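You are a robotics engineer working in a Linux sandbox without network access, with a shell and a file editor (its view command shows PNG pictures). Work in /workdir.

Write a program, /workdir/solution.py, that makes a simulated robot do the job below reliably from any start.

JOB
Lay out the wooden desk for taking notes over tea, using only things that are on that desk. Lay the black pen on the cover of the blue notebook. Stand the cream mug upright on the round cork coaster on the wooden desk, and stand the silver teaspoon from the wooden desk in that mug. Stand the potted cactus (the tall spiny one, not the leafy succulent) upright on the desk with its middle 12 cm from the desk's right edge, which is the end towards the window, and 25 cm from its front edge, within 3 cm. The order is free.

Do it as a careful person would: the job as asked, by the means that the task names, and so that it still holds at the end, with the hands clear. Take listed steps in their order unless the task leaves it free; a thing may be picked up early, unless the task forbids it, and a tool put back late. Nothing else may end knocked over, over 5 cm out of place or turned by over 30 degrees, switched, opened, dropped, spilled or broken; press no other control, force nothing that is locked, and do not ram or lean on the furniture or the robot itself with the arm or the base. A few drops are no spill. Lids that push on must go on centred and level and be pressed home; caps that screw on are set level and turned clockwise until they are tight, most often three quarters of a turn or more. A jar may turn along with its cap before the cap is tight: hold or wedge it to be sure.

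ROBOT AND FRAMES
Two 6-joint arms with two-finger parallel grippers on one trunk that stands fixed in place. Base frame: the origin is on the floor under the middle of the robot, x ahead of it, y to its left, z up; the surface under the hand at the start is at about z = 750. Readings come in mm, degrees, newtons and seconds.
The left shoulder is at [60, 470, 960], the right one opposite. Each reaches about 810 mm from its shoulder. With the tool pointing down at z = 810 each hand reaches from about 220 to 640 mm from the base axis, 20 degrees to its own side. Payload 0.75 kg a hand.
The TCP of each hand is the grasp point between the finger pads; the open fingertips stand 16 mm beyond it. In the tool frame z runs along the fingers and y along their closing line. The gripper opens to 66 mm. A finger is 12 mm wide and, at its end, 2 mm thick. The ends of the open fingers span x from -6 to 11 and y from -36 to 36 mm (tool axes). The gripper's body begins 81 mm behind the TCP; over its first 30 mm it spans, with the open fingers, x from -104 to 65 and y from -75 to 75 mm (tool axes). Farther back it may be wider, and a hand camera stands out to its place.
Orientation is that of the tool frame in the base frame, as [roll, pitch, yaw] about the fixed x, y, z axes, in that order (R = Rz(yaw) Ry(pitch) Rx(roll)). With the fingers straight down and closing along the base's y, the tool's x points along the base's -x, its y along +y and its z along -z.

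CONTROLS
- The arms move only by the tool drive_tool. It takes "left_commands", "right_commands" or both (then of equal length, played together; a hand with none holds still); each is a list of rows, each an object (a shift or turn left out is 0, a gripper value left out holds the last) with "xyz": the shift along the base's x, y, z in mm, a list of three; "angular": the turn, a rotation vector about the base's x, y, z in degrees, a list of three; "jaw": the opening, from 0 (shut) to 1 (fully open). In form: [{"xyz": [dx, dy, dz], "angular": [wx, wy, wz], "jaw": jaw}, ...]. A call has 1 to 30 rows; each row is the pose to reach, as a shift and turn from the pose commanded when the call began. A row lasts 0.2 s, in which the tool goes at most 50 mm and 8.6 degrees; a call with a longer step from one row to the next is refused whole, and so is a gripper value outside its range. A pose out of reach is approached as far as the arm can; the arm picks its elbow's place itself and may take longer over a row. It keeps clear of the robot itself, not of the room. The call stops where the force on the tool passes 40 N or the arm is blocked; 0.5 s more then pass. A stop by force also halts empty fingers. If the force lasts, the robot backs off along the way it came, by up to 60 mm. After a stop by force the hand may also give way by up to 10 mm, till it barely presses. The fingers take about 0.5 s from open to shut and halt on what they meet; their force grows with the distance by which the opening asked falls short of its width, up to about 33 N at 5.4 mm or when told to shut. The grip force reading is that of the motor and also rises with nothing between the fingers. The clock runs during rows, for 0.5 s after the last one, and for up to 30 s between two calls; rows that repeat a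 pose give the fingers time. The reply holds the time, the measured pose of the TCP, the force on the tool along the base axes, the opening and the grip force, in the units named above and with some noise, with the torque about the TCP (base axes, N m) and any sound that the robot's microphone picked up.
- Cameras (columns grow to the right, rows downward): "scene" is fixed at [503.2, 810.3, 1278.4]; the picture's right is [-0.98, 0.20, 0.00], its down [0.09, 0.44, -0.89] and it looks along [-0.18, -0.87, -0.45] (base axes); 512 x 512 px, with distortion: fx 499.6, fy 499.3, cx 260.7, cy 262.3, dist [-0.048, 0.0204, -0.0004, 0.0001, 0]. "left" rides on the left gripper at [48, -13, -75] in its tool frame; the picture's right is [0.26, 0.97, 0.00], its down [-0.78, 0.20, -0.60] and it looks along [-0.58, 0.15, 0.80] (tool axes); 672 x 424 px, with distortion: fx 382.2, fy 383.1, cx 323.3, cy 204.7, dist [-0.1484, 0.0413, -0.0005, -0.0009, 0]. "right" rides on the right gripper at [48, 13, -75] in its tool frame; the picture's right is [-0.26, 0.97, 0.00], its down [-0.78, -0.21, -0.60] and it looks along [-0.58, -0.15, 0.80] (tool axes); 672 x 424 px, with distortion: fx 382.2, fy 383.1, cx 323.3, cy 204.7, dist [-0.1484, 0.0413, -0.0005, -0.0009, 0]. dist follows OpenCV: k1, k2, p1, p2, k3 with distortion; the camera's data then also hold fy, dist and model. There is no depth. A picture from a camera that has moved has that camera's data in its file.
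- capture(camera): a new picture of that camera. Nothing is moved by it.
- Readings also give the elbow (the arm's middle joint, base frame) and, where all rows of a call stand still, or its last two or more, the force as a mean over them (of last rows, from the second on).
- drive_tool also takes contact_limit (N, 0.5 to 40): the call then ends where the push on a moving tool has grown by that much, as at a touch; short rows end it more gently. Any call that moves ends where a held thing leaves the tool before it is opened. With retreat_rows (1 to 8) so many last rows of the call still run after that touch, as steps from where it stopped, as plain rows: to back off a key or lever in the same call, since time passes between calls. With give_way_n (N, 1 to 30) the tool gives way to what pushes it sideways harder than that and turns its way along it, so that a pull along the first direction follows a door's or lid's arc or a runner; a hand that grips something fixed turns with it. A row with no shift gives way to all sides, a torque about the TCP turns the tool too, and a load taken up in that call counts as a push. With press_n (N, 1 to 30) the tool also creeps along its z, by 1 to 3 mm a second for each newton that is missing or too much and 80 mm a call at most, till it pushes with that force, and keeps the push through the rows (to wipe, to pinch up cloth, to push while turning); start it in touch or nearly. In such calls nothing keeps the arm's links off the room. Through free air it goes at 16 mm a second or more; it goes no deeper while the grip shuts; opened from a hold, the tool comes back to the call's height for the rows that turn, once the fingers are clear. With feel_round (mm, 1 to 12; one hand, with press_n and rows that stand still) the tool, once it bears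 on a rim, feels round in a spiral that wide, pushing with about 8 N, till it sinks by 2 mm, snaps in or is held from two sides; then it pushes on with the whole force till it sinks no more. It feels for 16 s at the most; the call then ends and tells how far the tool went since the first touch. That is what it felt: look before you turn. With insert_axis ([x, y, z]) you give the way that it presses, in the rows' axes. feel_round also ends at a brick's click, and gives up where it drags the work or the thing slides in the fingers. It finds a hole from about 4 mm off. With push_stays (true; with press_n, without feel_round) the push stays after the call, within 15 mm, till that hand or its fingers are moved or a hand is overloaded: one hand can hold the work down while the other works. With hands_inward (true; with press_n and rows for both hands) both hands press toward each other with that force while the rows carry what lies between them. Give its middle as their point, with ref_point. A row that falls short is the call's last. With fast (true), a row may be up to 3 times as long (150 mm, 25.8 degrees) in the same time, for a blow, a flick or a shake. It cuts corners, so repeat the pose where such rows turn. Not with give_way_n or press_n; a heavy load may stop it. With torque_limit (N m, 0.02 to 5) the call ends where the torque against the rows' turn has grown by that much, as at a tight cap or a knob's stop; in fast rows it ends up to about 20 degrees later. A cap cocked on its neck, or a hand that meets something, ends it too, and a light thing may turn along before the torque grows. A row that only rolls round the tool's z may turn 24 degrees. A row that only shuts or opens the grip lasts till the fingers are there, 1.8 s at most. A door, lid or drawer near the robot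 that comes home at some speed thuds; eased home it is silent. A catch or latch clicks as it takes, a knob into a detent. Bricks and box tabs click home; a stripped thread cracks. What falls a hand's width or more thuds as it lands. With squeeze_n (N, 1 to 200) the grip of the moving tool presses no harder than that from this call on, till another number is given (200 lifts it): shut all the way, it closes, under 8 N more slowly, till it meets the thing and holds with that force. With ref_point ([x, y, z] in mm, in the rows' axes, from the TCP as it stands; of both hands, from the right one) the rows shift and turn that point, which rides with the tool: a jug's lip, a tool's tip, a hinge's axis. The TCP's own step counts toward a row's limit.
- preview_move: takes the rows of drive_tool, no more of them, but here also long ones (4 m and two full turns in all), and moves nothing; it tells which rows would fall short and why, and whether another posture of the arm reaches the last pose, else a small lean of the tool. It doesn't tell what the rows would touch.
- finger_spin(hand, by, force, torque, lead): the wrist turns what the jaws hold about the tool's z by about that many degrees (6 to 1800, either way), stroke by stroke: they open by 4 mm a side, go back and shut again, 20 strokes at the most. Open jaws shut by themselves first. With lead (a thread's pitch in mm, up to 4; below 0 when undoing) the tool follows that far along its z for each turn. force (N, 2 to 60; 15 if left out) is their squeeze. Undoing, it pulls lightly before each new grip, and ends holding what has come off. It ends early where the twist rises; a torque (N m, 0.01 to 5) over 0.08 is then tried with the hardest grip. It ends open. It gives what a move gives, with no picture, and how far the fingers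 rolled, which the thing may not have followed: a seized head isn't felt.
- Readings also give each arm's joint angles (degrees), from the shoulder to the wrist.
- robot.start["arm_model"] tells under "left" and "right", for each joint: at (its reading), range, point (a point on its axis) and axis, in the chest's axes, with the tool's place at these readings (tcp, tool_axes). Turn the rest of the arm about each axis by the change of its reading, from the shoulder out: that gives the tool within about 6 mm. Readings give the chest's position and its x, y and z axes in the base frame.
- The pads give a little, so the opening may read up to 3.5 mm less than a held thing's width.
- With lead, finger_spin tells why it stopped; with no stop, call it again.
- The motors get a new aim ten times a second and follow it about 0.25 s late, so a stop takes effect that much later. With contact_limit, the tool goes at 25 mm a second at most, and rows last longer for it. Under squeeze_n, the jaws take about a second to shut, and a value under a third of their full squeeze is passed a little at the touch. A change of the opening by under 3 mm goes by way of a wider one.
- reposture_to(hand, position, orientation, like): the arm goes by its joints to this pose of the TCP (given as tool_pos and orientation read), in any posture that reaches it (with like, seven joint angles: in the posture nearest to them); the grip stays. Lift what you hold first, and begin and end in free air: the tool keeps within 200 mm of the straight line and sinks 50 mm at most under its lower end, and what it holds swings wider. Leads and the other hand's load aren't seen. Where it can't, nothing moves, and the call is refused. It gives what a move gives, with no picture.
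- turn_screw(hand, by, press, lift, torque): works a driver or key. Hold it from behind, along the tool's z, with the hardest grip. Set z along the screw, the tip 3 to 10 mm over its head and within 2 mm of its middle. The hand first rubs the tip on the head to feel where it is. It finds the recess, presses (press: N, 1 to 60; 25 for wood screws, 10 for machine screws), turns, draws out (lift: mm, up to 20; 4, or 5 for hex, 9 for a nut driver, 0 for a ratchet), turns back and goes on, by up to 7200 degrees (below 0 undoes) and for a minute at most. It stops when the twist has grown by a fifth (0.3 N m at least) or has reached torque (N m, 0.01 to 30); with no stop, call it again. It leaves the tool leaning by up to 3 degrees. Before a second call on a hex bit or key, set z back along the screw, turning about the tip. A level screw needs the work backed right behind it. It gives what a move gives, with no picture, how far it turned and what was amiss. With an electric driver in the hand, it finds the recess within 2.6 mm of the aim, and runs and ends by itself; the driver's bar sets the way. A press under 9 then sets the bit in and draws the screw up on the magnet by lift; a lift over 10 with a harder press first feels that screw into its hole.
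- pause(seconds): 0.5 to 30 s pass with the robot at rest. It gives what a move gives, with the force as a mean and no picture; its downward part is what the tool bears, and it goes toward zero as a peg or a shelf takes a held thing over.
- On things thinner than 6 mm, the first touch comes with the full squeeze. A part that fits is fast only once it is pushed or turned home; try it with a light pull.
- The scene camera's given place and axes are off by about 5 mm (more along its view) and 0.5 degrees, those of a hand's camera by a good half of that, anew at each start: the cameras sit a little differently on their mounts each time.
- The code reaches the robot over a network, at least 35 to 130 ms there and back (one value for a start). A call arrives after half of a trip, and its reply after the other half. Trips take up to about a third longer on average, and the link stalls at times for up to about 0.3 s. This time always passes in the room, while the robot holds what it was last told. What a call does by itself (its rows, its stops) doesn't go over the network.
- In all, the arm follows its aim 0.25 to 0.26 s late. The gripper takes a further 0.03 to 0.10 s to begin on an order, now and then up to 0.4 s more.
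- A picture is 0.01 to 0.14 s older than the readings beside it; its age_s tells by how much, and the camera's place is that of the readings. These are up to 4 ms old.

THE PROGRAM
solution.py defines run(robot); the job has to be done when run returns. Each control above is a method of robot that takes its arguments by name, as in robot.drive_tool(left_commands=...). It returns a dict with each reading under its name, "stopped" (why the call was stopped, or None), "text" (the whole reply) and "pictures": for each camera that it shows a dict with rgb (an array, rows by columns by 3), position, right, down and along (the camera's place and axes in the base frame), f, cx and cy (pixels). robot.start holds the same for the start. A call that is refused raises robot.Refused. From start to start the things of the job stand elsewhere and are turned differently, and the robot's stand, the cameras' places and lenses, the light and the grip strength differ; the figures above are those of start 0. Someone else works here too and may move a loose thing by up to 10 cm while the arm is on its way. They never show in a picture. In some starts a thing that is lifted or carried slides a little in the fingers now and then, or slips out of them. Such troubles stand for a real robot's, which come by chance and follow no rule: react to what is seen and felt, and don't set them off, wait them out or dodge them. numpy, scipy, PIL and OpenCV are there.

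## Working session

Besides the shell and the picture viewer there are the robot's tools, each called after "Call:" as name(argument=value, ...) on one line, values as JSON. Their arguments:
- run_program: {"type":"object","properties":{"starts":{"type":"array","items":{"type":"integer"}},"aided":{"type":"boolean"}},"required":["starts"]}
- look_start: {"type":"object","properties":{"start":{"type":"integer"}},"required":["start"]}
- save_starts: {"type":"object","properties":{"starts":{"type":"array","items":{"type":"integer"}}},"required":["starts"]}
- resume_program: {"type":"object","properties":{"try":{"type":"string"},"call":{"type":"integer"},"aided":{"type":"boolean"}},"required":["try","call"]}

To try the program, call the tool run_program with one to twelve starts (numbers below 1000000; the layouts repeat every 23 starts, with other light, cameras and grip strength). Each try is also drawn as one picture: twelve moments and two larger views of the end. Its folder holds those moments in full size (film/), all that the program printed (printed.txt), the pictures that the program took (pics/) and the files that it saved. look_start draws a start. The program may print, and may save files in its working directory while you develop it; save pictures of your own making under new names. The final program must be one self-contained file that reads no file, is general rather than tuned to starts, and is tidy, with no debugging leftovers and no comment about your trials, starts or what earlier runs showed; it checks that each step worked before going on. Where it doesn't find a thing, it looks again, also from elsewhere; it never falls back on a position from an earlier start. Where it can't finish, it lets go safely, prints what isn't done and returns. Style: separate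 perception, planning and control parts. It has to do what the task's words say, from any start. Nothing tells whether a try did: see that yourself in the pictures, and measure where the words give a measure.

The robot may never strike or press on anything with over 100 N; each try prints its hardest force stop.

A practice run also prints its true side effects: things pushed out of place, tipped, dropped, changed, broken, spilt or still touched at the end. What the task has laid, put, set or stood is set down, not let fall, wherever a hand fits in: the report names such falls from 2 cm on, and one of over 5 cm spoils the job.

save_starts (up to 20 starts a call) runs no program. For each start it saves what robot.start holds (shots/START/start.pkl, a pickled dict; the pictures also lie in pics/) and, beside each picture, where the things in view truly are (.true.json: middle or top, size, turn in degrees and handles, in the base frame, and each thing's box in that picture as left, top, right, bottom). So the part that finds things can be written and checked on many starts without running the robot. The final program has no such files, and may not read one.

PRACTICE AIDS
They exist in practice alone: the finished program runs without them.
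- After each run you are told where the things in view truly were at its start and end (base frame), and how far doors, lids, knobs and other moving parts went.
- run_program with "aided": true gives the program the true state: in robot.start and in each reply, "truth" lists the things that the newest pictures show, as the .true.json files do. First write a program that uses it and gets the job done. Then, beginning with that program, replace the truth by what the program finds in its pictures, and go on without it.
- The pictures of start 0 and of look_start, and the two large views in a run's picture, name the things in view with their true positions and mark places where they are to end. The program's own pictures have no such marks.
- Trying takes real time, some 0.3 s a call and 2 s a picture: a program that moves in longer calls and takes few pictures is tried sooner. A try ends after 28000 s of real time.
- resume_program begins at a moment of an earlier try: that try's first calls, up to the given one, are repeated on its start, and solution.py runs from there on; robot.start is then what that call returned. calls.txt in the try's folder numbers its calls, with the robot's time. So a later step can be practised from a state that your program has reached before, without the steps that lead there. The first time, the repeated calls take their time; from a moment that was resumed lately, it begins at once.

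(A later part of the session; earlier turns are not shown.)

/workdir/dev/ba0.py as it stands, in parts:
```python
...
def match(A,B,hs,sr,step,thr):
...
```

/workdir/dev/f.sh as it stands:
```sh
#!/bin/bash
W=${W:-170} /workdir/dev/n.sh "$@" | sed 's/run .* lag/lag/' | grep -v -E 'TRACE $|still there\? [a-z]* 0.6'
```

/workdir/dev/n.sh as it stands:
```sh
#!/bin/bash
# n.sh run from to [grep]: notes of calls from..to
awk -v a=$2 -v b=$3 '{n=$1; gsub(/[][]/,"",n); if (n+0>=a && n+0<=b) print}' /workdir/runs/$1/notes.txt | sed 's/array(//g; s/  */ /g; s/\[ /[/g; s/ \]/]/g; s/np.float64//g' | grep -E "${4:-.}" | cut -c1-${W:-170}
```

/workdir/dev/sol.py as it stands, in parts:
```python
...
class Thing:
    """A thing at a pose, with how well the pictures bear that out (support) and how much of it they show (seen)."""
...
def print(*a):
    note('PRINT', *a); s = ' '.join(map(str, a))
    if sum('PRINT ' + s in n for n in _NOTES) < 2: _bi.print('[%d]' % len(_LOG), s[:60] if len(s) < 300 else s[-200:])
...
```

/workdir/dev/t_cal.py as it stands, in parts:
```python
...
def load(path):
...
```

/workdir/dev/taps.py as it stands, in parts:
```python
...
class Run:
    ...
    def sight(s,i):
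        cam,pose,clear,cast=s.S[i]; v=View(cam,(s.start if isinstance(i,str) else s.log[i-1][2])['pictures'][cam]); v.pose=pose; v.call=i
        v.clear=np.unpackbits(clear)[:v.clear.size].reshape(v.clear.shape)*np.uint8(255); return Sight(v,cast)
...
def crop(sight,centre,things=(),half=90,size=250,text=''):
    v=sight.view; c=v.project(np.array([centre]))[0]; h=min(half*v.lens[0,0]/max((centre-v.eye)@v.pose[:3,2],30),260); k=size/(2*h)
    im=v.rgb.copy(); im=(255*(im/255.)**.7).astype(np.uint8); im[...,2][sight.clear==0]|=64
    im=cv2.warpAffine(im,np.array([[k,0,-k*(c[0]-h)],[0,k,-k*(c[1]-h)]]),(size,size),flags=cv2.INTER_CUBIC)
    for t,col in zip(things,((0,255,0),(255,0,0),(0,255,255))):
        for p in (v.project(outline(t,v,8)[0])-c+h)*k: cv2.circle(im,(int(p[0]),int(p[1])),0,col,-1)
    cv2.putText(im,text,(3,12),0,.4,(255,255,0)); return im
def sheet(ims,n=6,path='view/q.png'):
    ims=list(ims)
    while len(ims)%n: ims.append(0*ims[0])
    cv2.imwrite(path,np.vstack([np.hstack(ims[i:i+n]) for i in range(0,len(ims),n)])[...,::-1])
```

Call:
run_program(starts=[103,107,112,99,101,93,95,98,100,111], aided=true)

```text
start 103: the program ran to its end; ended at 345 s after 160 calls; force stops 0; side effects: none; picture: runs/017_start103/film.png
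truly, at the start (base frame, mm): potted cactus middle [614.0, -136.0, 811.0], turned 25.0 degrees; desk window end top [370.0, -80.0, 750.0], turned -90.0 degrees; pen middle [441.0, 92.0, 755.0], turned -175.0 degrees; notebook middle [436.0, 324.0, 756.0], turned -1.0 degrees; mug middle [642.0, 88.0, 797.0], turned 149.0 degrees; coaster top [465.0, 5.0, 756.0], turned -98.0 degrees; teaspoon middle [309.0, -139.0, 757.0], turned -105.0 degrees; coaster middle [465.0, 5.0, 753.0], turned -98.0 degrees
truly, at the end (base frame, mm): potted cactus middle [471.0, -164.0, 811.0], turned 55.0 degrees; desk window end top [370.0, -80.0, 750.0], turned -90.0 degrees; pen middle [439.0, 315.0, 768.0], turned -90.0 degrees; notebook middle [436.0, 324.0, 756.0], turned -1.0 degrees; mug middle [465.0, 20.0, 803.0], turned 111.0 degrees; coaster top [466.0, 4.0, 756.0], turned -98.0 degrees; teaspoon middle [491.0, -9.0, 827.0], turned 153.0 degrees
truly, parts that move: menu mouse button slides from 0 (shut) to 1 (open) mm: -0 at the start, -0 to -0 on the way, -0 at the end; main mouse button slides from 0 (shut) to 1 (open) mm: -0 at the start, -0 to -0 on the way, -0 at the end; scroll wheel turns from 0 (shut) to 360 (open) degrees: -0 at the start, -0 to -0 on the way, -0 at the end; night mode button slides from 0 (shut) to 1 (open) mm: -0 at the start, -0 to -0 on the way, -0 at the end; monitor power button slides from 0 (shut) to 1 (open) mm: -0 at the start, -0 to -0 on the way, -0 at the end; monitor screen turns from 0 (shut) to 20 (open) degrees: -0.1 at the start, -0.1 to -0.1 on the way, -0.1 at the end; monitor neck turns from 0 (shut) to -30 (open) degrees: 0 at the start, 0 to 0 on the way, 0 at the end
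cpu 71 calls 160

start 107: the program ran to its end; ended at 528 s after 229 calls; force stops 0; side effects: none; picture: runs/017_start107/film.png
truly, at the start (base frame, mm): potted cactus middle [755.0, -292.0, 811.0], turned -59.0 degrees; desk window end top [370.0, -130.0, 750.0], turned -90.0 degrees; pen middle [328.0, -49.0, 755.0], turned -13.0 degrees; notebook middle [331.0, 240.0, 756.0], turned 156.0 degrees; mug middle [616.0, 39.0, 797.0], turned -67.0 degrees; coaster top [490.0, -70.0, 756.0], turned -90.0 degrees; teaspoon middle [286.0, -105.0, 757.0], turned -3.0 degrees; coaster middle [490.0, -70.0, 753.0], turned -90.0 degrees; night mode button middle [725.0, -89.0, 888.0], slid to -0.0 (shut 0.0, open 1.0); monitor power button middle [725.0, -89.0, 865.0], slid to -0.0 (shut 0.0, open 1.0)
truly, at the end (base frame, mm): potted cactus middle [471.0, -214.0, 811.0], turned 0.0 degrees; desk window end top [370.0, -130.0, 750.0], turned -90.0 degrees; pen middle [334.0, 240.0, 768.0], turned 66.0 degrees; notebook middle [331.0, 240.0, 756.0], turned 156.0 degrees; mug middle [484.0, -91.0, 803.0], turned -109.0 degrees; coaster top [491.0, -71.0, 756.0], turned -90.0 degrees; teaspoon middle [590.0, -62.0, 755.0], turned -154.0 degrees
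truly, parts that move: night mode button slides from 0 (shut) to 1 (open) mm: -0 at the start, -0 to -0 on the way, -0 at the end; monitor power button slides from 0 (shut) to 1 (open) mm: -0 at the start, -0 to -0 on the way, -0 at the end; main mouse button slides from 0 (shut) to 1 (open) mm: -0 at the start, -0 to -0 on the way, -0 at the end; menu mouse button slides from 0 (shut) to 1 (open) mm: -0 at the start, -0 to -0 on the way, -0 at the end; scroll wheel turns from 0 (shut) to 360 (open) degrees: -0 at the start, -0 to -0 on the way, -0 at the end; left arrow key slides from 0 (shut) to 1 (open) mm: -0 at the start, -0 to -0 on the way, -0 at the end; monitor screen turns from 0 (shut) to 20 (open) degrees: -0.1 at the start, -0.1 to -0.1 on the way, -0.1 at the end; monitor neck turns from 0 (shut) to -30 (open) degrees: 0 at the start, 0 to 0 on the way, 0 at the end
[67] mug: things have been moved
[110] spoon: stopped in row 25 (right hand): the held thing left t
[146] spoon: the fingers do not hold it
[205] spoon: there is no way to take it
[229] Not done: the teaspoon does not stand in the mug
cpu 140 calls 229

start 112: the program ran to its end; ended at 404 s after 190 calls; force stops 0; side effects: none; picture: runs/017_start112/film.png
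truly, at the start (base frame, mm): potted cactus middle [597.0, -306.0, 811.0], turned -44.0 degrees; desk window end top [320.0, -180.0, 750.0], turned -90.0 degrees; pen middle [264.0, -60.0, 755.0], turned -163.0 degrees; notebook middle [338.0, 207.0, 756.0], turned 168.0 degrees; mug middle [590.0, -113.0, 797.0], turned 68.0 degrees; coaster top [440.0, -120.0, 756.0], turned -90.0 degrees; teaspoon middle [246.0, -179.0, 757.0], turned -23.0 degrees; coaster middle [440.0, -120.0, 753.0], turned -90.0 degrees
truly, at the end (base frame, mm): potted cactus middle [422.0, -261.0, 811.0], turned -15.0 degrees; desk window end top [320.0, -180.0, 750.0], turned -90.0 degrees; pen middle [336.0, 204.0, 768.0], turned -102.0 degrees; notebook middle [338.0, 207.0, 756.0], turned 168.0 degrees; mug middle [456.0, -115.0, 803.0], turned 26.0 degrees; coaster top [441.0, -120.0, 756.0], turned -90.0 degrees; teaspoon middle [436.0, -105.0, 825.0], turned -73.0 degrees; mouse battery cover middle [618.0, 298.0, 778.0], turned -102.0 degrees
truly, parts that move: main mouse button slides from 0 (shut) to 1 (open) mm: -0 at the start, -0 to -0 on the way, -0 at the end; scroll wheel turns from 0 (shut) to 360 (open) degrees: -0 at the start, -0 to -0 on the way, -0 at the end; menu mouse button slides from 0 (shut) to 1 (open) mm: -0 at the start, -0 to -0 on the way, -0 at the end; touchpad slides from 0 (shut) to 1 (open) mm: -0 at the start, -0 to -0 on the way, -0 at the end; night mode button slides from 0 (shut) to 1 (open) mm: -0 at the start, -0 to -0 on the way, -0 at the end; monitor power button slides from 0 (shut) to 1 (open) mm: -0 at the start, -0 to -0 on the way, -0 at the end; monitor screen turns from 0 (shut) to 20 (open) degrees: -0.1 at the start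, -0.1 to -0.1 on the way, -0.1 at the end; monitor neck turns from 0 (shut) to -30 (open) degrees: 0 at the start, 0 to 0 on the way, 0 at the end
cpu 100 calls 190

start 99: the program ran to its end; ended at 472 s after 201 calls; force stops 0; side effects: none; picture: runs/017_start99/film.png
truly, at the start (base frame, mm): potted cactus middle [500.0, -242.0, 811.0], turned -136.0 degrees; desk window end top [270.0, -180.0, 750.0], turned -90.0 degrees; pen middle [234.0, -23.0, 755.0], turned 133.0 degrees; notebook middle [316.0, 207.0, 756.0], turned -93.0 degrees; mug middle [562.0, -121.0, 797.0], turned 39.0 degrees; coaster top [390.0, -120.0, 756.0], turned -90.0 degrees; teaspoon middle [218.0, -235.0, 757.0], turned 48.0 degrees; coaster middle [390.0, -120.0, 753.0], turned -90.0 degrees; night mode button middle [625.0, -139.0, 888.0], slid to -0.0 (shut 0.0, open 1.0); monitor power button middle [625.0, -139.0, 865.0], slid to -0.0 (shut 0.0, open 1.0)
truly, at the end (base frame, mm): potted cactus middle [388.0, -265.0, 811.0], turned -104.0 degrees; desk window end top [270.0, -180.0, 750.0], turned -90.0 degrees; pen middle [315.0, 207.0, 768.0], turned 163.0 degrees; notebook middle [316.0, 207.0, 756.0], turned -93.0 degrees; mug middle [384.0, -103.0, 803.0], turned 114.0 degrees; coaster top [390.0, -120.0, 756.0], turned -90.0 degrees; teaspoon middle [409.0, -124.0, 825.0], turned 166.0 degrees; mouse mat middle [601.0, 301.0, 751.0], turned -99.0 degrees
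truly, parts that move: night mode button slides from 0 (shut) to 1 (open) mm: -0 at the start, -0 to -0 on the way, -0 at the end; monitor power button slides from 0 (shut) to 1 (open) mm: -0 at the start, -0 to -0 on the way, -0 at the end; backspace key slides from 0 (shut) to 1 (open) mm: -0 at the start, -0 to -0 on the way, -0 at the end; delete key slides from 0 (shut) to 1 (open) mm: -0 at the start, -0 to -0 on the way, -0 at the end; insert key slides from 0 (shut) to 1 (open) mm: -0 at the start, -0 to -0 on the way, -0 at the end; touchpad slides from 0 (shut) to 1 (open) mm: -0 at the start, -0 to -0 on the way, -0 at the end; main mouse button slides from 0 (shut) to 1 (open) mm: -0 at the start, -0 to -0 on the way, -0 at the end; scroll wheel turns from 0 (shut) to 360 (open) degrees: -0 at the start, -0 to -0 on the way, -0 at the end
cpu 109 calls 201

start 101: the program did not end by itself; ended at 227 s after 118 calls; force stops 0; side effects: none; picture: runs/017_start101/film.png
truly, at the start (base frame, mm): potted cactus middle [545.0, -506.0, 811.0], turned 72.0 degrees; desk window end top [276.0, -247.0, 750.0], turned -135.0 degrees; pen middle [351.0, -88.0, 755.0], turned -175.0 degrees; notebook middle [525.0, -37.0, 756.0], turned -134.0 degrees; mug middle [641.0, -259.0, 797.0], turned -77.0 degrees; coaster top [458.0, -236.0, 756.0], turned -44.0 degrees; teaspoon middle [290.0, -226.0, 757.0], turned 76.0 degrees; night mode button middle [556.0, -469.0, 888.0], slid to -0.0 (shut 0.0, open 1.0); monitor power button middle [556.0, -469.0, 865.0], slid to -0.0 (shut 0.0, open 1.0); coaster middle [458.0, -236.0, 753.0], turned -44.0 degrees
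truly, at the end (base frame, mm): potted cactus middle [545.0, -506.0, 811.0], turned 72.0 degrees; desk window end top [276.0, -247.0, 750.0], turned -135.0 degrees; pen middle [351.0, -88.0, 755.0], turned -175.0 degrees; notebook middle [525.0, -37.0, 756.0], turned -134.0 degrees; mug middle [451.0, -251.0, 803.0], turned -125.0 degrees; coaster top [459.0, -236.0, 756.0], turned -44.0 degrees; teaspoon middle [477.0, -244.0, 824.0], turned 150.0 degrees; night mode button middle [556.0, -469.0, 888.0], slid to -0.0 (shut 0.0, open 1.0); monitor power button middle [556.0, -469.0, 865.0], slid to -0.0 (shut 0.0, open 1.0); coaster middle [459.0, -236.0, 753.0], turned -44.0 degrees; mouse battery cover middle [824.0, -120.0, 778.0], turned -147.0 degrees; monitor screen middle [801.0, -420.0, 970.0], turned to -0.1 degrees (shut 0.0, open 20.0); computer mouse middle [837.0, -140.0, 764.0], turned -147.0 degrees; mouse mat middle [850.0, -141.0, 751.0], turned -143.0 degrees; monitor neck middle [823.0, -450.0, 871.0], turned to 0.0 degrees (shut 0.0, open -30.0); monitor middle [816.0, -433.0, 759.0], turned -156.0 degrees
truly, parts that move: night mode button slides from 0 (shut) to 1 (open) mm: -0 at the start, -0 to -0 on the way, -0 at the end; monitor power button slides from 0 (shut) to 1 (open) mm: -0 at the start, -0 to -0 on the way, -0 at the end; monitor screen turns from 0 (shut) to 20 (open) degrees: -0.1 at the start, -0.1 to -0.1 on the way, -0.1 at the end; monitor neck turns from 0 (shut) to -30 (open) degrees: 0 at the start, 0 to 0 on the way, 0 at the end; menu mouse button slides from 0 (shut) to 1 (open) mm: -0 at the start, -0 to -0 on the way, -0 at the end; scroll wheel turns from 0 (shut) to 360 (open) degrees: -0 at the start, -0 to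 -0 on the way, -0 at the end; main mouse button slides from 0 (shut) to 1 (open) mm: -0 at the start, -0 to -0 on the way, -0 at the end
[33] pen: things have been moved

start 93: the program ran to its end; ended at 448 s after 214 calls; force stops 0; side effects: none; picture: runs/017_start93/film.png
truly, at the start (base frame, mm): potted cactus middle [723.0, -232.0, 811.0], turned -112.0 degrees; desk window end top [270.0, -80.0, 750.0], turned -90.0 degrees; pen middle [271.0, 84.0, 755.0], turned -59.0 degrees; notebook middle [352.0, 311.0, 756.0], turned -30.0 degrees; mug middle [438.0, 104.0, 797.0], turned 98.0 degrees; coaster top [390.0, -20.0, 756.0], turned -90.0 degrees; teaspoon middle [225.0, -155.0, 757.0], turned -105.0 degrees; coaster middle [390.0, -20.0, 753.0], turned -90.0 degrees; teaspoon middle [680.0, -850.0, 817.0], turned -82.0 degrees
truly, at the end (base frame, mm): potted cactus middle [395.0, -159.0, 811.0], turned -38.0 degrees; desk window end top [270.0, -80.0, 750.0], turned -90.0 degrees; pen middle [346.0, 300.0, 767.0], turned -118.0 degrees; notebook middle [352.0, 311.0, 756.0], turned -30.0 degrees; mug middle [402.0, -9.0, 803.0], turned 53.0 degrees; coaster top [390.0, -20.0, 756.0], turned -90.0 degrees; teaspoon middle [382.0, -5.0, 826.0], turned -62.0 degrees; mouse battery cover middle [568.0, 398.0, 778.0], turned -102.0 degrees; computer mouse middle [591.0, 393.0, 764.0], turned -102.0 degrees; main mouse button middle [623.0, 400.0, 778.0], slid to -0.0 (shut 0.0, open 1.0); menu mouse button middle [617.0, 372.0, 777.0], slid to -0.0 (shut 0.0, open 1.0); scroll wheel middle [622.0, 386.0, 778.0], turned to -0.0 degrees (shut 0.0, open 360.0); mouse mat middle [601.0, 401.0, 751.0], turned -99.0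 degrees
truly, parts that move: main mouse button slides from 0 (shut) to 1 (open) mm: -0 at the start, -0 to -0 on the way, -0 at the end; menu mouse button slides from 0 (shut) to 1 (open) mm: -0 at the start, -0 to -0 on the way, -0 at the end; scroll wheel turns from 0 (shut) to 360 (open) degrees: -0 at the start, -0 to -0 on the way, -0 at the end; monitor screen turns from 0 (shut) to 20 (open) degrees: -0.1 at the start, -0.1 to -0.1 on the way, -0.1 at the end; touchpad slides from 0 (shut) to 1 (open) mm: -0 at the start, -0 to -0 on the way, -0 at the end; night mode button slides from 0 (shut) to 1 (open) mm: -0 at the start, -0 to -0 on the way, -0 at the end; monitor power button slides from 0 (shut) to 1 (open) mm: -0 at the start, -0 to -0 on the way, -0 at the end; monitor neck turns from 0 (shut) to -30 (open) degrees: 0 at the start, 0 to 0 on the way, 0 at the end
[45] pen: it has been moved
[122] spoon: the fingers do not hold it
cpu 91 calls 214

start 95: the program ran to its end; ended at 369 s after 167 calls; force stops 1, the hardest at 40 N; side effects: none; picture: runs/017_start95/film.png
truly, at the start (base frame, mm): potted cactus middle [677.0, -183.0, 811.0], turned -178.0 degrees; desk window end top [370.0, -130.0, 750.0], turned -90.0 degrees; pen middle [302.0, -33.0, 755.0], turned -37.0 degrees; notebook middle [367.0, 252.0, 756.0], turned -38.0 degrees; mug middle [624.0, 73.0, 797.0], turned -113.0 degrees; coaster top [490.0, -70.0, 756.0], turned -90.0 degrees; teaspoon middle [401.0, -266.0, 757.0], turned -85.0 degrees; coaster middle [490.0, -70.0, 753.0], turned -90.0 degrees
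truly, at the end (base frame, mm): potted cactus middle [475.0, -219.0, 811.0], turned -133.0 degrees; desk window end top [370.0, -130.0, 750.0], turned -90.0 degrees; pen middle [369.0, 249.0, 768.0], turned 50.0 degrees; notebook middle [367.0, 252.0, 756.0], turned -38.0 degrees; mug middle [483.0, -89.0, 803.0], turned -119.0 degrees; coaster top [491.0, -71.0, 756.0], turned -90.0 degrees; teaspoon middle [493.0, -57.0, 824.0], turned -91.0 degrees
truly, parts that move: main mouse button slides from 0 (shut) to 1 (open) mm: -0 at the start, -0 to -0 on the way, -0 at the end; scroll wheel turns from 0 (shut) to 360 (open) degrees: -0 at the start, -0 to -0 on the way, -0 at the end; menu mouse button slides from 0 (shut) to 1 (open) mm: -0 at the start, -0 to -0 on the way, -0 at the end; night mode button slides from 0 (shut) to 1 (open) mm: -0 at the start, -0 to -0 on the way, -0 at the end; monitor power button slides from 0 (shut) to 1 (open) mm: -0 at the start, -0 to -0 on the way, -0 at the end; monitor screen turns from 0 (shut) to 20 (open) degrees: -0.1 at the start, -0.1 to -0.1 on the way, -0.1 at the end; monitor neck turns from 0 (shut) to -30 (open) degrees: 0 at the start, 0 to 0 on the way, 0 at the end
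cpu 81 calls 167

start 98: the program ran to its end; ended at 332 s after 162 calls; force stops 0; side effects: none; picture: runs/017_start98/film.png
truly, at the start (base frame, mm): potted cactus middle [626.0, -146.0, 811.0], turned -85.0 degrees; desk window end top [320.0, -30.0, 750.0], turned -90.0 degrees; pen middle [280.0, 9.0, 755.0], turned -76.0 degrees; notebook middle [390.0, 282.0, 756.0], turned -97.0 degrees; mug middle [598.0, 105.0, 797.0], turned -155.0 degrees; coaster top [440.0, 30.0, 756.0], turned -90.0 degrees; teaspoon middle [227.0, -36.0, 757.0], turned -88.0 degrees; coaster middle [440.0, 30.0, 753.0], turned -90.0 degrees; night mode button middle [675.0, 11.0, 888.0], slid to -0.0 (shut 0.0, open 1.0); monitor power button middle [675.0, 11.0, 865.0], slid to -0.0 (shut 0.0, open 1.0)
truly, at the end (base frame, mm): potted cactus middle [424.0, -109.0, 811.0], turned -40.0 degrees; desk window end top [320.0, -30.0, 750.0], turned -90.0 degrees; pen middle [392.0, 280.0, 768.0], turned -5.0 degrees; notebook middle [390.0, 282.0, 756.0], turned -97.0 degrees; mug middle [426.0, 20.0, 803.0], turned -160.0 degrees; coaster top [440.0, 29.0, 756.0], turned -90.0 degrees; teaspoon middle [444.0, 39.0, 823.0], turned -74.0 degrees; mouse battery cover middle [618.0, 448.0, 778.0], turned -102.0 degrees; computer mouse middle [641.0, 443.0, 764.0], turned -102.0 degrees
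truly, parts that move: night mode button slides from 0 (shut) to 1 (open) mm: -0 at the start, -0 to -0 on the way, -0 at the end; monitor power button slides from 0 (shut) to 1 (open) mm: -0 at the start, -0 to -0 on the way, -0 at the end; menu mouse button slides from 0 (shut) to 1 (open) mm: -0 at the start, -0 to -0 on the way, -0 at the end; scroll wheel turns from 0 (shut) to 360 (open) degrees: -0 at the start, -0 to -0 on the way, -0 at the end; main mouse button slides from 0 (shut) to 1 (open) mm: -0 at the start, -0 to -0 on the way, -0 at the end; monitor screen turns from 0 (shut) to 20 (open) degrees: -0.1 at the start, -0.1 to -0.1 on the way, -0.1 at the end; monitor neck turns from 0 (shut) to -30 (open) degrees: 0 at the start, 0 to 0 on the way, 0 at the end
cpu 73 calls 162

start 100: the program ran to its end; ended at 353 s after 171 calls; force stops 0; side effects: none; picture: runs/017_start100/film.png
truly, at the start (base frame, mm): potted cactus middle [711.0, -217.0, 811.0], turned -56.0 degrees; desk window end top [370.0, -80.0, 750.0], turned -90.0 degrees; pen middle [346.0, 107.0, 755.0], turned -3.0 degrees; notebook middle [342.0, 255.0, 756.0], turned 113.0 degrees; mug middle [639.0, 167.0, 797.0], turned 177.0 degrees; coaster top [490.0, -20.0, 756.0], turned -90.0 degrees; teaspoon middle [361.0, -20.0, 757.0], turned -57.0 degrees; coaster middle [490.0, -20.0, 753.0], turned -90.0 degrees
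truly, at the end (base frame, mm): potted cactus middle [471.0, -166.0, 811.0], turned 4.0 degrees; desk window end top [370.0, -80.0, 750.0], turned -90.0 degrees; pen middle [341.0, 258.0, 768.0], turned 22.0 degrees; notebook middle [342.0, 255.0, 756.0], turned 113.0 degrees; mug middle [474.0, -15.0, 803.0], turned 167.0 degrees; coaster top [491.0, -20.0, 756.0], turned -90.0 degrees; teaspoon middle [508.0, -23.0, 825.0], turned 146.0 degrees
truly, parts that move: menu mouse button slides from 0 (shut) to 1 (open) mm: -0 at the start, -0 to -0 on the way, -0 at the end; main mouse button slides from 0 (shut) to 1 (open) mm: -0 at the start, -0 to -0 on the way, -0 at the end; scroll wheel turns from 0 (shut) to 360 (open) degrees: -0 at the start, -0 to -0 on the way, -0 at the end; night mode button slides from 0 (shut) to 1 (open) mm: -0 at the start, -0 to -0 on the way, -0 at the end; monitor power button slides from 0 (shut) to 1 (open) mm: -0 at the start, -0 to -0 on the way, -0 at the end; monitor screen turns from 0 (shut) to 20 (open) degrees: -0.1 at the start, -0.1 to -0.1 on the way, -0.1 at the end; monitor neck turns from 0 (shut) to -30 (open) degrees: 0 at the start, 0 to 0 on the way, 0 at the end
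[93] spoon: things have been moved
cpu 82 calls 171

start 111: the program ran to its end; ended at 624 s after 314 calls; force stops 0; side effects: none; picture: runs/017_start111/film.png
truly, at the start (base frame, mm): potted cactus middle [642.0, -142.0, 811.0], turned -9.0 degrees; desk window end top [270.0, -80.0, 750.0], turned -90.0 degrees; pen middle [247.0, 28.0, 755.0], turned -99.0 degrees; notebook middle [356.0, 329.0, 756.0], turned -86.0 degrees; mug middle [511.0, 81.0, 797.0], turned 113.0 degrees; coaster top [376.0, 29.0, 756.0], turned 93.0 degrees; teaspoon middle [229.0, -131.0, 757.0], turned 27.0 degrees; coaster middle [376.0, 29.0, 753.0], turned 93.0 degrees; monitor screen middle [763.0, 169.0, 970.0], turned to -0.1 degrees (shut 0.0, open 20.0)
truly, at the end (base frame, mm): potted cactus middle [379.0, -175.0, 811.0], turned 53.0 degrees; desk window end top [270.0, -80.0, 750.0], turned -90.0 degrees; pen middle [358.0, 327.0, 767.0], turned -176.0 degrees; notebook middle [357.0, 325.0, 756.0], turned -86.0 degrees; mug middle [375.0, 45.0, 803.0], turned 97.0 degrees; coaster top [376.0, 29.0, 756.0], turned 94.0 degrees; teaspoon middle [374.0, 41.0, 823.0], turned -97.0 degrees
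truly, parts that move: monitor screen turns from 0 (shut) to 20 (open) degrees: -0.1 at the start, -0.1 to -0.1 on the way, -0.1 at the end; menu mouse button slides from 0 (shut) to 1 (open) mm: -0 at the start, -0 to -0 on the way, -0 at the end; scroll wheel turns from 0 (shut) to 360 (open) degrees: -0 at the start, -0 to -0 on the way, -0 at the end; second shift key slides from 0 (shut) to 1 (open) mm: -0 at the start, -0 to -0 on the way, -0 at the end; enter key slides from 0 (shut) to 1 (open) mm: -0 at the start, -0 to -0 on the way, -0 at the end; backslash key slides from 0 (shut) to 1 (open) mm: -0 at the start, -0 to -0 on the way, -0 at the end; slash key slides from 0 (shut) to 1 (open) mm: -0 at the start, -0 to -0 on the way, -0 at the end; apostrophe key slides from 0 (shut) to 1 (open) mm: -0 at the start, -0 to -0 on the way, -0 at the end
[195] pen: there is no way to take it
[234] pen: the pen was not found
[314] Not done: the pen does not lie on the notebook
cpu 132 calls 314
```

```bash
cd /workdir; ls -la runs/017_start101; cat runs/017_start101/printed.txt; tail -5 runs/017_start101/calls.txt | cut -c1-200; ls runs/017_start101/pics | wc -l; free -m; dmesg 2>/dev/null | tail -5; ls -la --time-style=full-iso runs/017_start*/film.png | awk '{print $7,$9}' | sort
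```

```text
total 1220
drwxr-xr-x  4 agent agent    4096 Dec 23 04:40 .
drwxr-xr-x 69 agent agent    4096 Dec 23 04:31 ..
-rw-r--r--  1 agent agent    2425 Jan  1  1970 calls.txt
drwxr-xr-x  2 agent agent    4096 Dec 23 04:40 film
-rw-r--r--  1 agent agent 1103885 Jan  1  1970 film.png
drwxr-xr-x  2 agent agent    4096 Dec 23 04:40 pics
-rw-r--r--  1 agent agent      33 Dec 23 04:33 printed.txt
-rw-r--r--  1 agent agent  115029 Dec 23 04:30 solution.py
[33] pen: things have been moved
114 218.5 s drive_tool
115 222.9 s drive_tool
116 223.0 s capture
117 226.6 s drive_tool
118 226.7 s capture
92
               total        used        free      shared  buff/cache   available
Mem:            3984         388        3380          13         442        3596
Swap:              0           0           0
00:00:00.000000000 runs/017_start100/film.png
00:00:00.000000000 runs/017_start101/film.png
00:00:00.000000000 runs/017_start103/film.png
00:00:00.000000000 runs/017_start107/film.png
00:00:00.000000000 runs/017_start111/film.png
00:00:00.000000000 runs/017_start112/film.png
00:00:00.000000000 runs/017_start93/film.png
00:00:00.000000000 runs/017_start95/film.png
00:00:00.000000000 runs/017_start98/film.png
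00:00:00.000000000 runs/017_start99/film.png
```

```bash
cd /workdir && W=190 dev/f.sh 017_start111 50 240 'pen|PRINT' | grep -v "TRUE held" | head -30
```

```text
[59] relocate pen [360. 327. 763.] [([372.1, 326.9, 763.]), 0.56, 0.69, 1.0), ([351.9, 325.8, 763.]), 0.49, 0.68, 1.0), ([380.5, 327.4, 763.]), 0.44, 0.62, 1.0), ([351.9, 325.6, 763.]), 0.34
[175] relocate pen [372. 327. 763.] [([372.1, 326.9, 763.]), 0.0, 0.0, 0)]
[177] relocate pen [372. 327. 763.] [([372.1, 326.9, 763.]), 0.0, 0.0, 0)]
[179] relocate pen [372. 327. 763.] [([372.1, 326.9, 763.]), 0.0, 0.0, 0)]
[195] search pen [([744., 46., 750.]), 0.3, 0.69, 3.14), ([766., 36., 750.]), 0.29, 0.67, 2.84), ([706., 93., 750.]), 0.08, 0.19, 2.55)]
[195] plan pen None
[195] PRINT pen: there is no way to take it
[198] relocate pen [744. 46. 750.] [([748.8, 36. , 750.]), 0.15, 0.31, 0.81), ([777.9, 165. , 750.]), 0.14, 0.32, 0.76), ([771.3, 148.4, 750.]), 0.1, 0.25, 0.84), ([815.9, 133.4, 750.]), 0.0
[200] relocate pen [744. 46. 750.] [([750.1, 35.6, 750.]), 0.19, 0.38, 1.59), ([805.5, 147.1, 750.]), 0.14, 0.36, 1.56), ([731.9, 68.2, 750.]), 0.08, 0.21, 1.55), ([797.6, 128.7, 750.]), 0.0
[202] relocate pen [744. 46. 750.] [([749.4, 35.6, 750.]), 0.18, 0.35, 2.32), ([796.7, 148.8, 750.]), 0.12, 0.32, 2.22), ([730.8, 67. , 750.]), 0.07, 0.2, 2.08), ([791.6, 124.7, 750.]), 0.06
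[218] search pen [([580., 130., 750.]), 0.14, 0.31, 1.25), ([605., 146., 750.]), 0.13, 0.3, 1.22), ([736., 60., 750.]), 0.1, 0.25, 4.02)]
[234] search pen [([774., 34., 750.]), 0.26, 0.65, 1.42), ([237., -178., 750.]), 0.03, 0.08, 1.37), ([695., 186., 750.]), 0.01, 0.18, 0.08)]
[234] PRINT pen: the pen was not found
```

```bash
cd /workdir && W=150 dev/f.sh 017_start107 100 206 'spoon|PRINT|pick|in grip|dip|halfway' | head -50
```

```text
[100] relocate spoon [288. -103. 750.] [([283. , -102.8, 750.]), 0.55, 0.79, 1.0), ([280.8, -102.6, 750.]), 0.4, 0.75, 1.0), ([283.1, -102.8, 750.]), 
[101] pick right tilt 10.0 [-47.28 0. 17.3] 4.0
[102] confirm spoon [-0.8 0.5 0.] 0.4 0.83 0.36
[104] still there? spoon 0.12 0.91 0.36 [4.2 -1. 0.]
[107] gripped spoon 8.4 [0.77 0.3 0.33]
[108] TRUE held spoon [285.0, -106.0, 769.0] off [3. -2.7 1.] in tool [2.8 2.6 -1.5] tilt 0 believed 1 gap 8.4
[109] TRUE held spoon [286.0, -103.0, 788.0] off [3.2 -2. 1.1] in tool [3. 1.9 -1.6] tilt 1 believed 0 gap 8.4
[110] TRUE held spoon [593.0, -73.0, 755.0] off [154. 64.3 -235.1] in tool [2.4 146.3 248.5] tilt 169 believed 48 gap 0.0
[110] PRINT spoon: stopped in row 25 (right hand): the held thing left the tool
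[111] TRUE held spoon [593.0, -73.0, 755.0] off [154.9 64.5 -233.2] in tool [-0.3 143.9 248.7] tilt 175 believed 48 gap 0.0
[115] relocate spoon [443. -139. 750.] [([483.3, -117.8, 750.]), 0.04, 0.24, 0.37), ([444. , -141.2, 750.]), 0.03, 0.05, 0.83)]
[117] relocate spoon [443. -139. 750.] [([537.9, -92.9, 750.]), 0.2, 0.58, 0.67), ([554.6, -89.8, 750.]), 0.19, 0.46, 0.68), ([495.7, -77.2, 750.]), 0
[119] relocate spoon [443. -139. 750.] [([542.6, -80.4, 750.]), 0.17, 0.42, 0.63), ([514.6, -106.3, 750.]), 0.09, 0.26, 1.26), ([443.1, -139.6, 750.])
[133] search spoon [([597., -70., 750.]), 0.49, 0.61, 3.55), ([273., 318., 750.]), 0.23, 0.44, 2.05), ([410., 236., 750.]), 0.22, 0.41, 4.44)]
[133] plan spoon None
[133] halfway ('right', 10.79, [546.9, -220.5]))
[135] relocate spoon [597. -70. 750.] [([600.4, -71. , 750.]), 0.54, 0.69, 0.95), ([596.2, -70.5, 750.]), 0.34, 0.69, 0.88), ([606.4, -69.9, 750.]), 0
[136] pick right tilt 38.0 [-33.33 5.11 18.76] 10.3
[137] confirm spoon [-6.5 -0.9 0.] 0.7 0.9 0.37
[143] still there? spoon 0.12 0.0 0 [-9. -3. 0.]
[146] TRUE teaspoon [593.0, -69.0, 755.0] yaw -160.0 tilt 173 was [593.0, -73.0, 755.0]
[146] gripped spoon 0.0 [2.4 -0.15 3.44]
[146] PRINT spoon: the fingers do not hold it
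[147] TRUE held spoon [593.0, -69.0, 755.0] off [-6.8 0.2 -1.7] in tool [6.8 1.5 -1.1] tilt 173 believed 0 gap 0.0
[153] relocate spoon [600. -69. 750.] [([596.2, -66.6, 750.]), 0.47, 0.63, 0.97), ([597.4, -64.7, 750.]), 0.33, 0.65, 1.0), ([580.4, -80.6, 750.]), 0.
[153] plan spoon None
[153] halfway ('right', 13.53, [596.25, -216.64]))
[155] relocate spoon [596. -67. 750.] [([598.1, -65.1, 750.]), 0.38, 0.64, 0.97), ([597.4, -65.1, 750.]), 0.32, 0.64, 1.0), ([633. , -52.1, 750.]), 0.
[157] pick right tilt 38.0 [-25.33 5.11 18.76] 13.6
[158] confirm spoon [-5. -4. 0.] 2.4 0.87 0.46
[164] still there? spoon 0.12 0.89 0.54 [-2.6 -1.3 0.]
[167] TRUE teaspoon [590.0, -62.0, 755.0] yaw -154.0 tilt 175 was [593.0, -69.0, 755.0]
[167] gripped spoon 0.0 [1.97 -0.32 4.08]
[167] PRINT spoon: the fingers do not hold it
[168] TRUE held spoon [590.0, -62.0, 755.0] off [-8.4 4. -1.5] in tool [7.4 5.9 0.7] tilt 175 believed 0 gap 0.0
[174] relocate spoon [598. -66. 750.] [([593.9, -60.1, 750.]), 0.52, 0.67, 1.0), ([596.1, -58.4, 750.]), 0.35, 0.69, 0.97), ([599.6, -57.6, 750.]), 0.
[178] pick right tilt 58.0 [2.86 1.65 34.46] 3.1
[194] in grip [(0.61, 0.59, 4, 1), (0.52, 0.58, 12, 13), (0.47, 0.64, 11, 5)]
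[200] in grip [(0.61, 0.58, 4, 2), (0.53, 0.55, 11, 8), (0.52, 0.55, 12, 8)]
[205] plan spoon None
[205] halfway None
[205] PRINT spoon: there is no way to take it
```

```bash
cd /workdir && W=200 dev/n.sh 017_start111 150 180 'relocate|still|stands|viewpoint|TRUE [^h]'; python3 - <<'E'
import sys; sys.path.insert(0,'dev')
from taps import *
r=Run('runs/017_start111'); c=[c for c in r.calls if c['call']==179][0]
for k,p in c['before'].items(): print(k,p[:3,3])
ims=[]
for i in c['ids']:
    s=r.sight(i); print(s.view.camera,s.view.eye,(s.view.clear>0).mean(),(s.clear>0).mean()); ims.append(crop(s,c['before']['pen'][:3,3],[Thing('pen',c['before']['pen'])],200,330))
sheet(ims,3)
E
grep monitor runs/017_start111/notes.txt
```

```text
[150] still there? mug 0.6 0.0 0 [0. 0. 0.]
[150] still there? notebook 0.6 0.0 0 [0. 0. 0.]
[150] still there? coaster 0.6 0.0 0 [0. 0. 0.]
[150] still there? pen 0.6 0.0 0 [0. 0. 0.]
[153] still there? cactus 0.12 0.72 0.8 [0.1 0.4 0.]
[162] still there? mug 0.6 0.89 0.72 [4.1 -0.3 0.]
[162] still there? notebook 0.6 0.0 0 [0. 0. 0.]
[162] still there? coaster 0.6 0.57 0.21 [1.4 0. 0.]
[162] still there? pen 0.6 0.0 0 [0. 0. 0.]
[168] stands [0.18 1.82 0.97] 0.617488008859035
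[173] relocate cactus [379. -175. 750.] [([379.7, -174.6, 750.]), 0.48, 0.72, 1.0), ([379.7, -174.4, 750.]), 0.36, 0.72, 1.0), ([379.4, -174.2, 750.]), 0.32, 0.71, 1.0), ([387.3, -198.5, 772.]), 0.25,
[173] still there? mug 0.6 0.74 0.14 [-0.2 -2.9 0.]
[173] still there? notebook 0.6 0.87 0.29 [-2. -1.5 0.]
[173] still there? coaster 0.6 0.81 0.28 [-0.2 -1.1 0.]
[173] still there? pen 0.6 0.0 0 [0. 0. 0.]
[175] relocate pen [372. 327. 763.] [([372.1, 326.9, 763.]), 0.0, 0.0, 0)]
[177] relocate pen [372. 327. 763.] [([372.1, 326.9, 763.]), 0.0, 0.0, 0)]
[179] relocate pen [372. 327. 763.] [([372.1, 326.9, 763.]), 0.0, 0.0, 0)]
mug [378.5  27.  756. ]
cactus [ 379.66 -174.56  750.  ]
notebook [359.7 327.1 750. ]
coaster [378.2  27.4 750. ]
pen [372.1 326.9 763. ]
spoon [377.66  51.29 815.6 ]
left [-158.19 -120.05 1068.79] 0.6040377885875865 0.2567522182377604
left [-158.19 -119.96 1068.79] 0.604062164826712 0.25660596080300746
left [-158.19 -119.96 1068.79] 0.6038454871455966 0.2566628386943003
[29] monitor 11 0.51 10374 [459. 260. 699. 675.]
```

View /workdir/view/q.png

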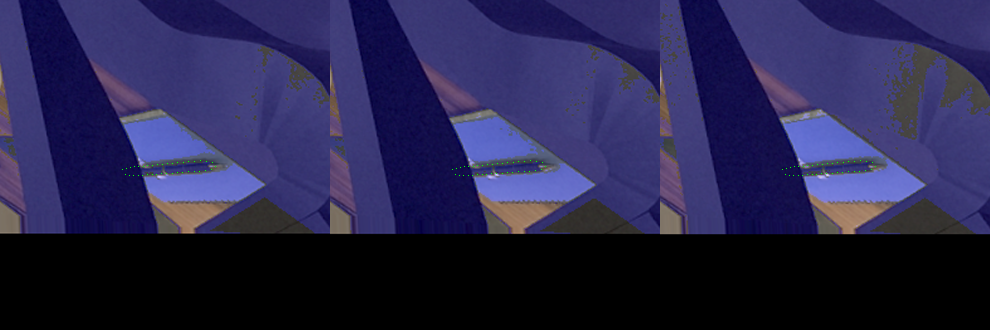

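```bash
cd /workdir && python3 - <<'E'
import pickle,re
s,log=pickle.load(open('runs/017_start111/rec.pkl','rb'))
for i,(n,k,o) in enumerate(log):
    if 'left_commands' in k and 118<i<192: print(i+1,len(k['left_commands']),[round(x) for x in k['left_commands'][-1]['xyz']],[round(x) for x in o['left_tool_pos']],[round(x) for x in o['left_joint angles']],[l[:230] for l in o['text'].split('\n') if 'reach' in l or 'row' in l][:1])
E
grep -c REACH runs/01[567]*/notes.txt | grep -v ':0'
```

```text
129 15 [-164, -404, -98] [163, 43, 984] [93, 18, 0, 88, -38, 82, 82] []
131 13 [103, -95, -77] [262, -56, 909] [83, 58, 0, 35, -45, 99, 114] []
143 30 [96, 273, 93] [-79, -90, 999] [113, 46, 0, 36, -28, 93, 110] ["left hand out of reach, approached as far as the arm can: row 11 (row 11: the arm would meet the robot's body; short by 24.0 mm and 3.0 degrees)"]
144 7 [69, -152, -1] [-67, -124, 1020] [112, 55, 0, 14, -30, 97, 111] ['left hand out of reach, approached as far as the arm can: row 2 (row 2: the arm is stretched; short by 25.0 mm and 5.0 degrees)']
146 28 [276, 576, 74] [-73, -124, 1023] [113, 56, 0, 13, -32, 97, 111] ['left hand out of reach, approached as far as the arm can: row 1 (row 1: the arm is stretched; short by 25.0 mm and 4.0 degrees)']
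161 19 [109, -57, -169] [-75, -125, 1021] [113, 56, 0, 14, -32, 96, 111] ['left hand out of reach, approached as far as the arm can: row 1 (row 1: the arm is stretched; short by 41.0 mm and 4.0 degrees)']
174 27 [332, 414, -77] [-74, -125, 1014] [113, 54, 0, 18, -32, 94, 112] ["left hand out of reach, approached as far as the arm can: row 1 (row 1: the arm would meet the robot's body; short by 33.0 mm and 3.0 degrees)"]
176 22 [322, 332, -65] [-74, -125, 1014] [113, 54, 0, 18, -32, 94, 112] ["left hand out of reach, approached as far as the arm can: row 1 (row 1: the arm would meet the robot's body; short by 38.0 mm and 7.0 degrees)"]
178 22 [311, 307, -4] [-74, -125, 1014] [113, 54, 0, 18, -32, 94, 112] ['left hand out of reach, approached as far as the arm can: row 1 (row 1: the arm is stretched; short by 43.0 mm and 4.0 degrees)']
180 28 [251, 544, 55] [-74, -125, 1014] [113, 54, 0, 18, -32, 94, 112] ["left hand out of reach, approached as far as the arm can: row 1 (row 1: the arm would meet the robot's body; short by 39.0 mm and 4.0 degrees)"]
183 30 [187, 525, 8] [-74, -125, 1014] [113, 54, 0, 18, -32, 94, 112] ['left hand out of reach, approached as far as the arm can: row 1 (row 1: the arm is stretched; short by 38.0 mm and 3.0 degrees)']
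187 23 [183, 171, -44] [-74, -125, 1015] [113, 54, 0, 18, -32, 94, 112] ['left hand out of reach, approached as far as the arm can: row 1 (row 1: the arm is stretched; short by 39.0 mm and 2.0 degrees)']
189 18 [334, 115, -32] [-74, -125, 1015] [113, 54, 0, 18, -32, 94, 112] ["left hand out of reach, approached as far as the arm can: row 1 (row 1: the arm would meet the robot's body; short by 42.0 mm and 5.0 degrees)"]
191 23 [175, 423, -76] [-74, -125, 1015] [113, 54, 0, 18, -32, 94, 112] ["left hand out of reach, approached as far as the arm can: row 1 (row 1: the arm would meet the robot's body; short by 44.0 mm and 4.0 degrees)"]
runs/017_start111/notes.txt:50
runs/017_start93/notes.txt:1
```

```bash
cd /workdir && python3 - <<'E'
import pickle,re,numpy as np
s,log=pickle.load(open('runs/017_start111/rec.pkl','rb'))
for i in (143,144,146,174,176):
    n,k,o=log[i-1]
    print(i,o['stopped'],o['time']-log[i-2][2].get('time',0),[l for l in o['text'].split('\n') if not re.match(r'(left_|right_|time|chest)',l)][:3])
    print('  ',*[str(np.round(r['xyz']).astype(int)) for r in k['left_commands'][:14 if i==143 else 4]])
print(log[141][2]['right_tool_pos'],log[141][2]['right_joint angles'],log[142][2]['right_elbow'])
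s,log=pickle.load(open('runs/017_start93/rec.pkl','rb'))
for i,(n,k,o) in enumerate(log):
    if 'out of reach' in o['text']: print(i+1,[len(v) for v in k.values()],o['time']-log[i-1][2]['time'],[l for l in o['text'].split('\n') if 'reach' in l])
E
W=150 dev/f.sh 017_start111 126 146 'moved|dip|put miss'; grep REACH runs/017_start93/notes.txt
```

```text
143 None 317.6 ["left hand out of reach, approached as far as the arm can: row 11 (row 11: the arm would meet the robot's body; short by 24.0 mm and 3.0 degrees)", "left joints allow a turn about the tool's z of: [180.0, -60.0]"]
   [-1 -1 35] [-33 -15  45] [-70 -25  49] [-107  -34   58] [-144  -41   67] [-182  -45   76] [-219  -46   86] [-257  -45   95] [-294  -41  105] [-331  -35  115] [-368  -26  126] [-348  -25  128] [-311  -24  128] [-275  -20  127]
144 None 1.1999999999999886 ['left hand out of reach, approached as far as the arm can: row 2 (row 2: the arm is stretched; short by 25.0 mm and 5.0 degrees)', "left joints allow a turn about the tool's z of: [210.0, -60.0]"]
   [ 13 -31  -3] [ 26 -60  -4] [ 38 -88  -4] [  50 -115   -3]
146 None 321.6 ['left hand out of reach, approached as far as the arm can: row 1 (row 1: the arm is stretched; short by 25.0 mm and 4.0 degrees)', "left joints allow a turn about the tool's z of: [200.0, -20.0]"]
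   [-33  -4  15] [-67  -5  32] [-101   -3   49] [-66  -2  55]
174 None 375.3 ["left hand out of reach, approached as far as the arm can: row 1 (row 1: the arm would meet the robot's body; short by 33.0 mm and 3.0 degrees)", "left joints allow a turn about the tool's z of: [200.0, 0.0]"]
   [-25   5  21] [-49  11  42] [-29  27  28] [-8 29 23]
176 None 377.9 ["left hand out of reach, approached as far as the arm can: row 1 (row 1: the arm would meet the robot's body; short by 38.0 mm and 7.0 degrees)", "left joints allow a turn about the tool's z of: [200.0, 0.0]"]
   [-36  -9   9] [-72 -14  17] [-109  -17   26] [-74 -16  20]
[126] moved right miss [-0.42 -0.7 -0.4] lag [0.03 2.77 -0.09 -0.04 -0.02 0.01] F [5.3, 8.9, -8.5] 
[127] moved right miss [0.69 -1.1 0.08] lag [0.2 0.41 0.46 -1.05 -0.16 0.72] F [-13.9, -13.4, 1.7] 
[129] moved left miss [-1.28 0.58 -0.21] lag [0.28 0. 1.01 -0.54 -0.05 0.24] F [0.9, 15.5, -1.4] 
[131] moved left miss [-0.98 -0.21 0.14] lag [-0.19 0.34 0.03 -0.3 0.09 0.12] F [-0.4, -6.3, 5.5] 
[133] moved right miss [0.77 -0.41 -1.98] lag [-0.19 3.19 0.3 -0.58 0.38 0.24] F [1.9, -0.2, -9.0] 
[134] moved right miss [0.94 0.97 1.43] lag [-0.21 0.78 -0.6 -0.76 0.52 0.48] F [2.0, 0.2, 5.6] 
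[134] dip 1.2 1.2
[135] moved right miss [0.44 -0.42 0.81] lag [0.11 0.48 -0.16 -0.47 0.2 0.03] F [-0.2, -0.5, 3.7] 
[135] put miss 9 [0.45 -0.47 0.78]
[136] moved right miss [1.72 0.94 3.8] lag [0.16 0.12 0.36 -0.32 -0.15 0.79] F [-10.7, -8.2, 7.1] 
[136] put miss -2 [1.72 0.86 3.81]
[139] moved right miss [-0.59 0.31 -0.76] lag [0.15 3.11 -0.19 0.06 -0.02 -0.45] F [12.4, 11.5, -9.0] 
[141] moved right miss [-1.09 -0.34 -0.6] lag [-0.15 0.42 0.96 0.08 -0.36 -0.24] F [-18.3, -16.1, -1.7] 
[144] moved left miss [-495.15 -192.24 22.8] lag [-75.99 27.48 -55.18 67.93 25.59 10.2] F [4.4, 10.1, -1.4] REACH
[146] moved left miss [-402.6 -563.7 -56.6] lag [-106.84 75.09 -92.37 33.3 5.72 -123.61] F [3.1, 4.5, 2.0] REACH
[148]   moved right miss [ 0.84  5.12 34.28] run [-1  1  1  0 -1  0] lag [ 0.19 -3.44 -1.69 -0.19  5.27 -0.19] F [0.2, 2.6, 5.5] REACHTraceback (most recent call last):
  File "<stdin>", line 7, in <module>
KeyError: 'right_tool_pos'
```

```bash
cd /workdir && python3 - <<'E'
import pickle,re,glob,numpy as np
s,log=pickle.load(open('runs/017_start93/rec.pkl','rb'))
for i,(n,k,o) in enumerate(log):
    if 'out of reach' in o['text']: print(i+1,[len(v) for v in k.values()],o['right_tool_pos'],o['right_joint angles'],[l for l in o['text'].split('\n') if 'reach' in l])
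for r in sorted(glob.glob('runs/01[67]_start*')):
    if '101' in r: continue
    s,log=pickle.load(open(r+'/rec.pkl','rb')); out=[]
    for m in re.finditer(r'\[(\d+)\] gripped (\w+) ([\d.]+)',open(r+'/notes.txt').read()):
        if float(m[3])<1: continue
        i=int(m[1]); z=0; top=0; rows=0
        while log[i][0]=='drive_tool':
            R=np.array([x['xyz'] for x in list(log[i][1].values())[0]]); top=max(top,z+R[:,2].max()); z+=R[-1,2]; rows+=len(R); i+=1
            if log[i-1][2]['stopped']: break
        out.append('%s %d/%d n%d'%(m[2][0],top,z,rows))
    print(r[9:],*out,sep=' | ')
E
W=150 dev/f.sh 017_start93 114 124 'TRUE|pick|gripped';  W=150 dev/f.sh 017_start93 140 152 'TRUE|pick|gripped|put|plan|half'
```

```text
148 [7] [224.3, -97.5, 817.0] [64.9, 28.6, 0.0, 98.3, 3.2, 61.4, 169.4] ["right hand out of reach, approached as far as the arm can: row 3 (row 3: the arm would meet the robot's body; short by 10.0 mm and 0.0 degrees)"]
start13 | p 50/50 n19 | m 54/53 n18 | s 304/225 n26 | c 41/34 n19
start14 | p 58/57 n30 | m 77/72 n23 | s 280/223 n29 | c 48/30 n24
start16 | p 56/47 n30 | m 58/49 n23 | s 265/225 n27 | c 40/29 n15
start17 | p 55/55 n24 | m 57/32 n20 | s 249/223 n24 | c 43/33 n17
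start18 | p 61/50 n22 | m 54/54 n9 | m 58/25 n23 | s 267/205 n27 | c 40/30 n15
start19 | p 55/53 n23 | m 53/50 n17 | s 51/48 n28 | s 232/192 n34 | s 310/225 n34 | c 45/29 n21
start21 | p 61/61 n23 | m 68/35 n20 | s 259/207 n25 | c 45/19 n20
start22 | p 59/48 n26 | m 63/60 n18 | s 275/218 n31 | c 40/25 n17
start100 | p 49/49 n16 | m 46/25 n22 | s 211/205 n33 | c 37/20 n21
start103 | p 50/48 n23 | m 50/49 n22 | s 233/211 n29 | c 39/31 n16
start107 | p 59/49 n22 | m 56/30 n21 | s 283/248 n38 | c 40/19 n23
start111 | p 51/51 n22 | m 55/51 n17 | s 51/44 n29 | s 281/215 n25 | c 39/25 n21
start112 | p 50/45 n23 | m 48/46 n18 | s 44/33 n15 | s 255/223 n24 | c 39/14 n18
start93 | p 55/55 n23 | m 48/29 n16 | s 296/234 n26 | c 37/26 n24
start95 | p 51/44 n24 | m 48/32 n22 | s 275/214 n25 | c 40/27 n19
start98 | p 53/53 n22 | m 50/50 n18 | s 246/214 n25 | c 40/33 n19
start99 | p 52/50 n24 | m 52/41 n22 | s 44/44 n29 | s 266/216 n24 | c 40/27 n14
[122] gripped spoon 0.0 [2.95 1.07 0.65]
[123] TRUE held spoon [224.0, -155.0, 757.0] off [-3.1 -0.4 1.] in tool [1.2 3. 0.] tilt 2 believed 0 gap 0.0
[124] TRUE teaspoon [222.0, -154.0, 757.0] yaw -103.0 tilt 5 was [224.0, -155.0, 757.0]
[143] plan spoon ('right', 5.43)
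[146] pick right tilt 10.0 [-48.72 0. 17.3] 5.4
```

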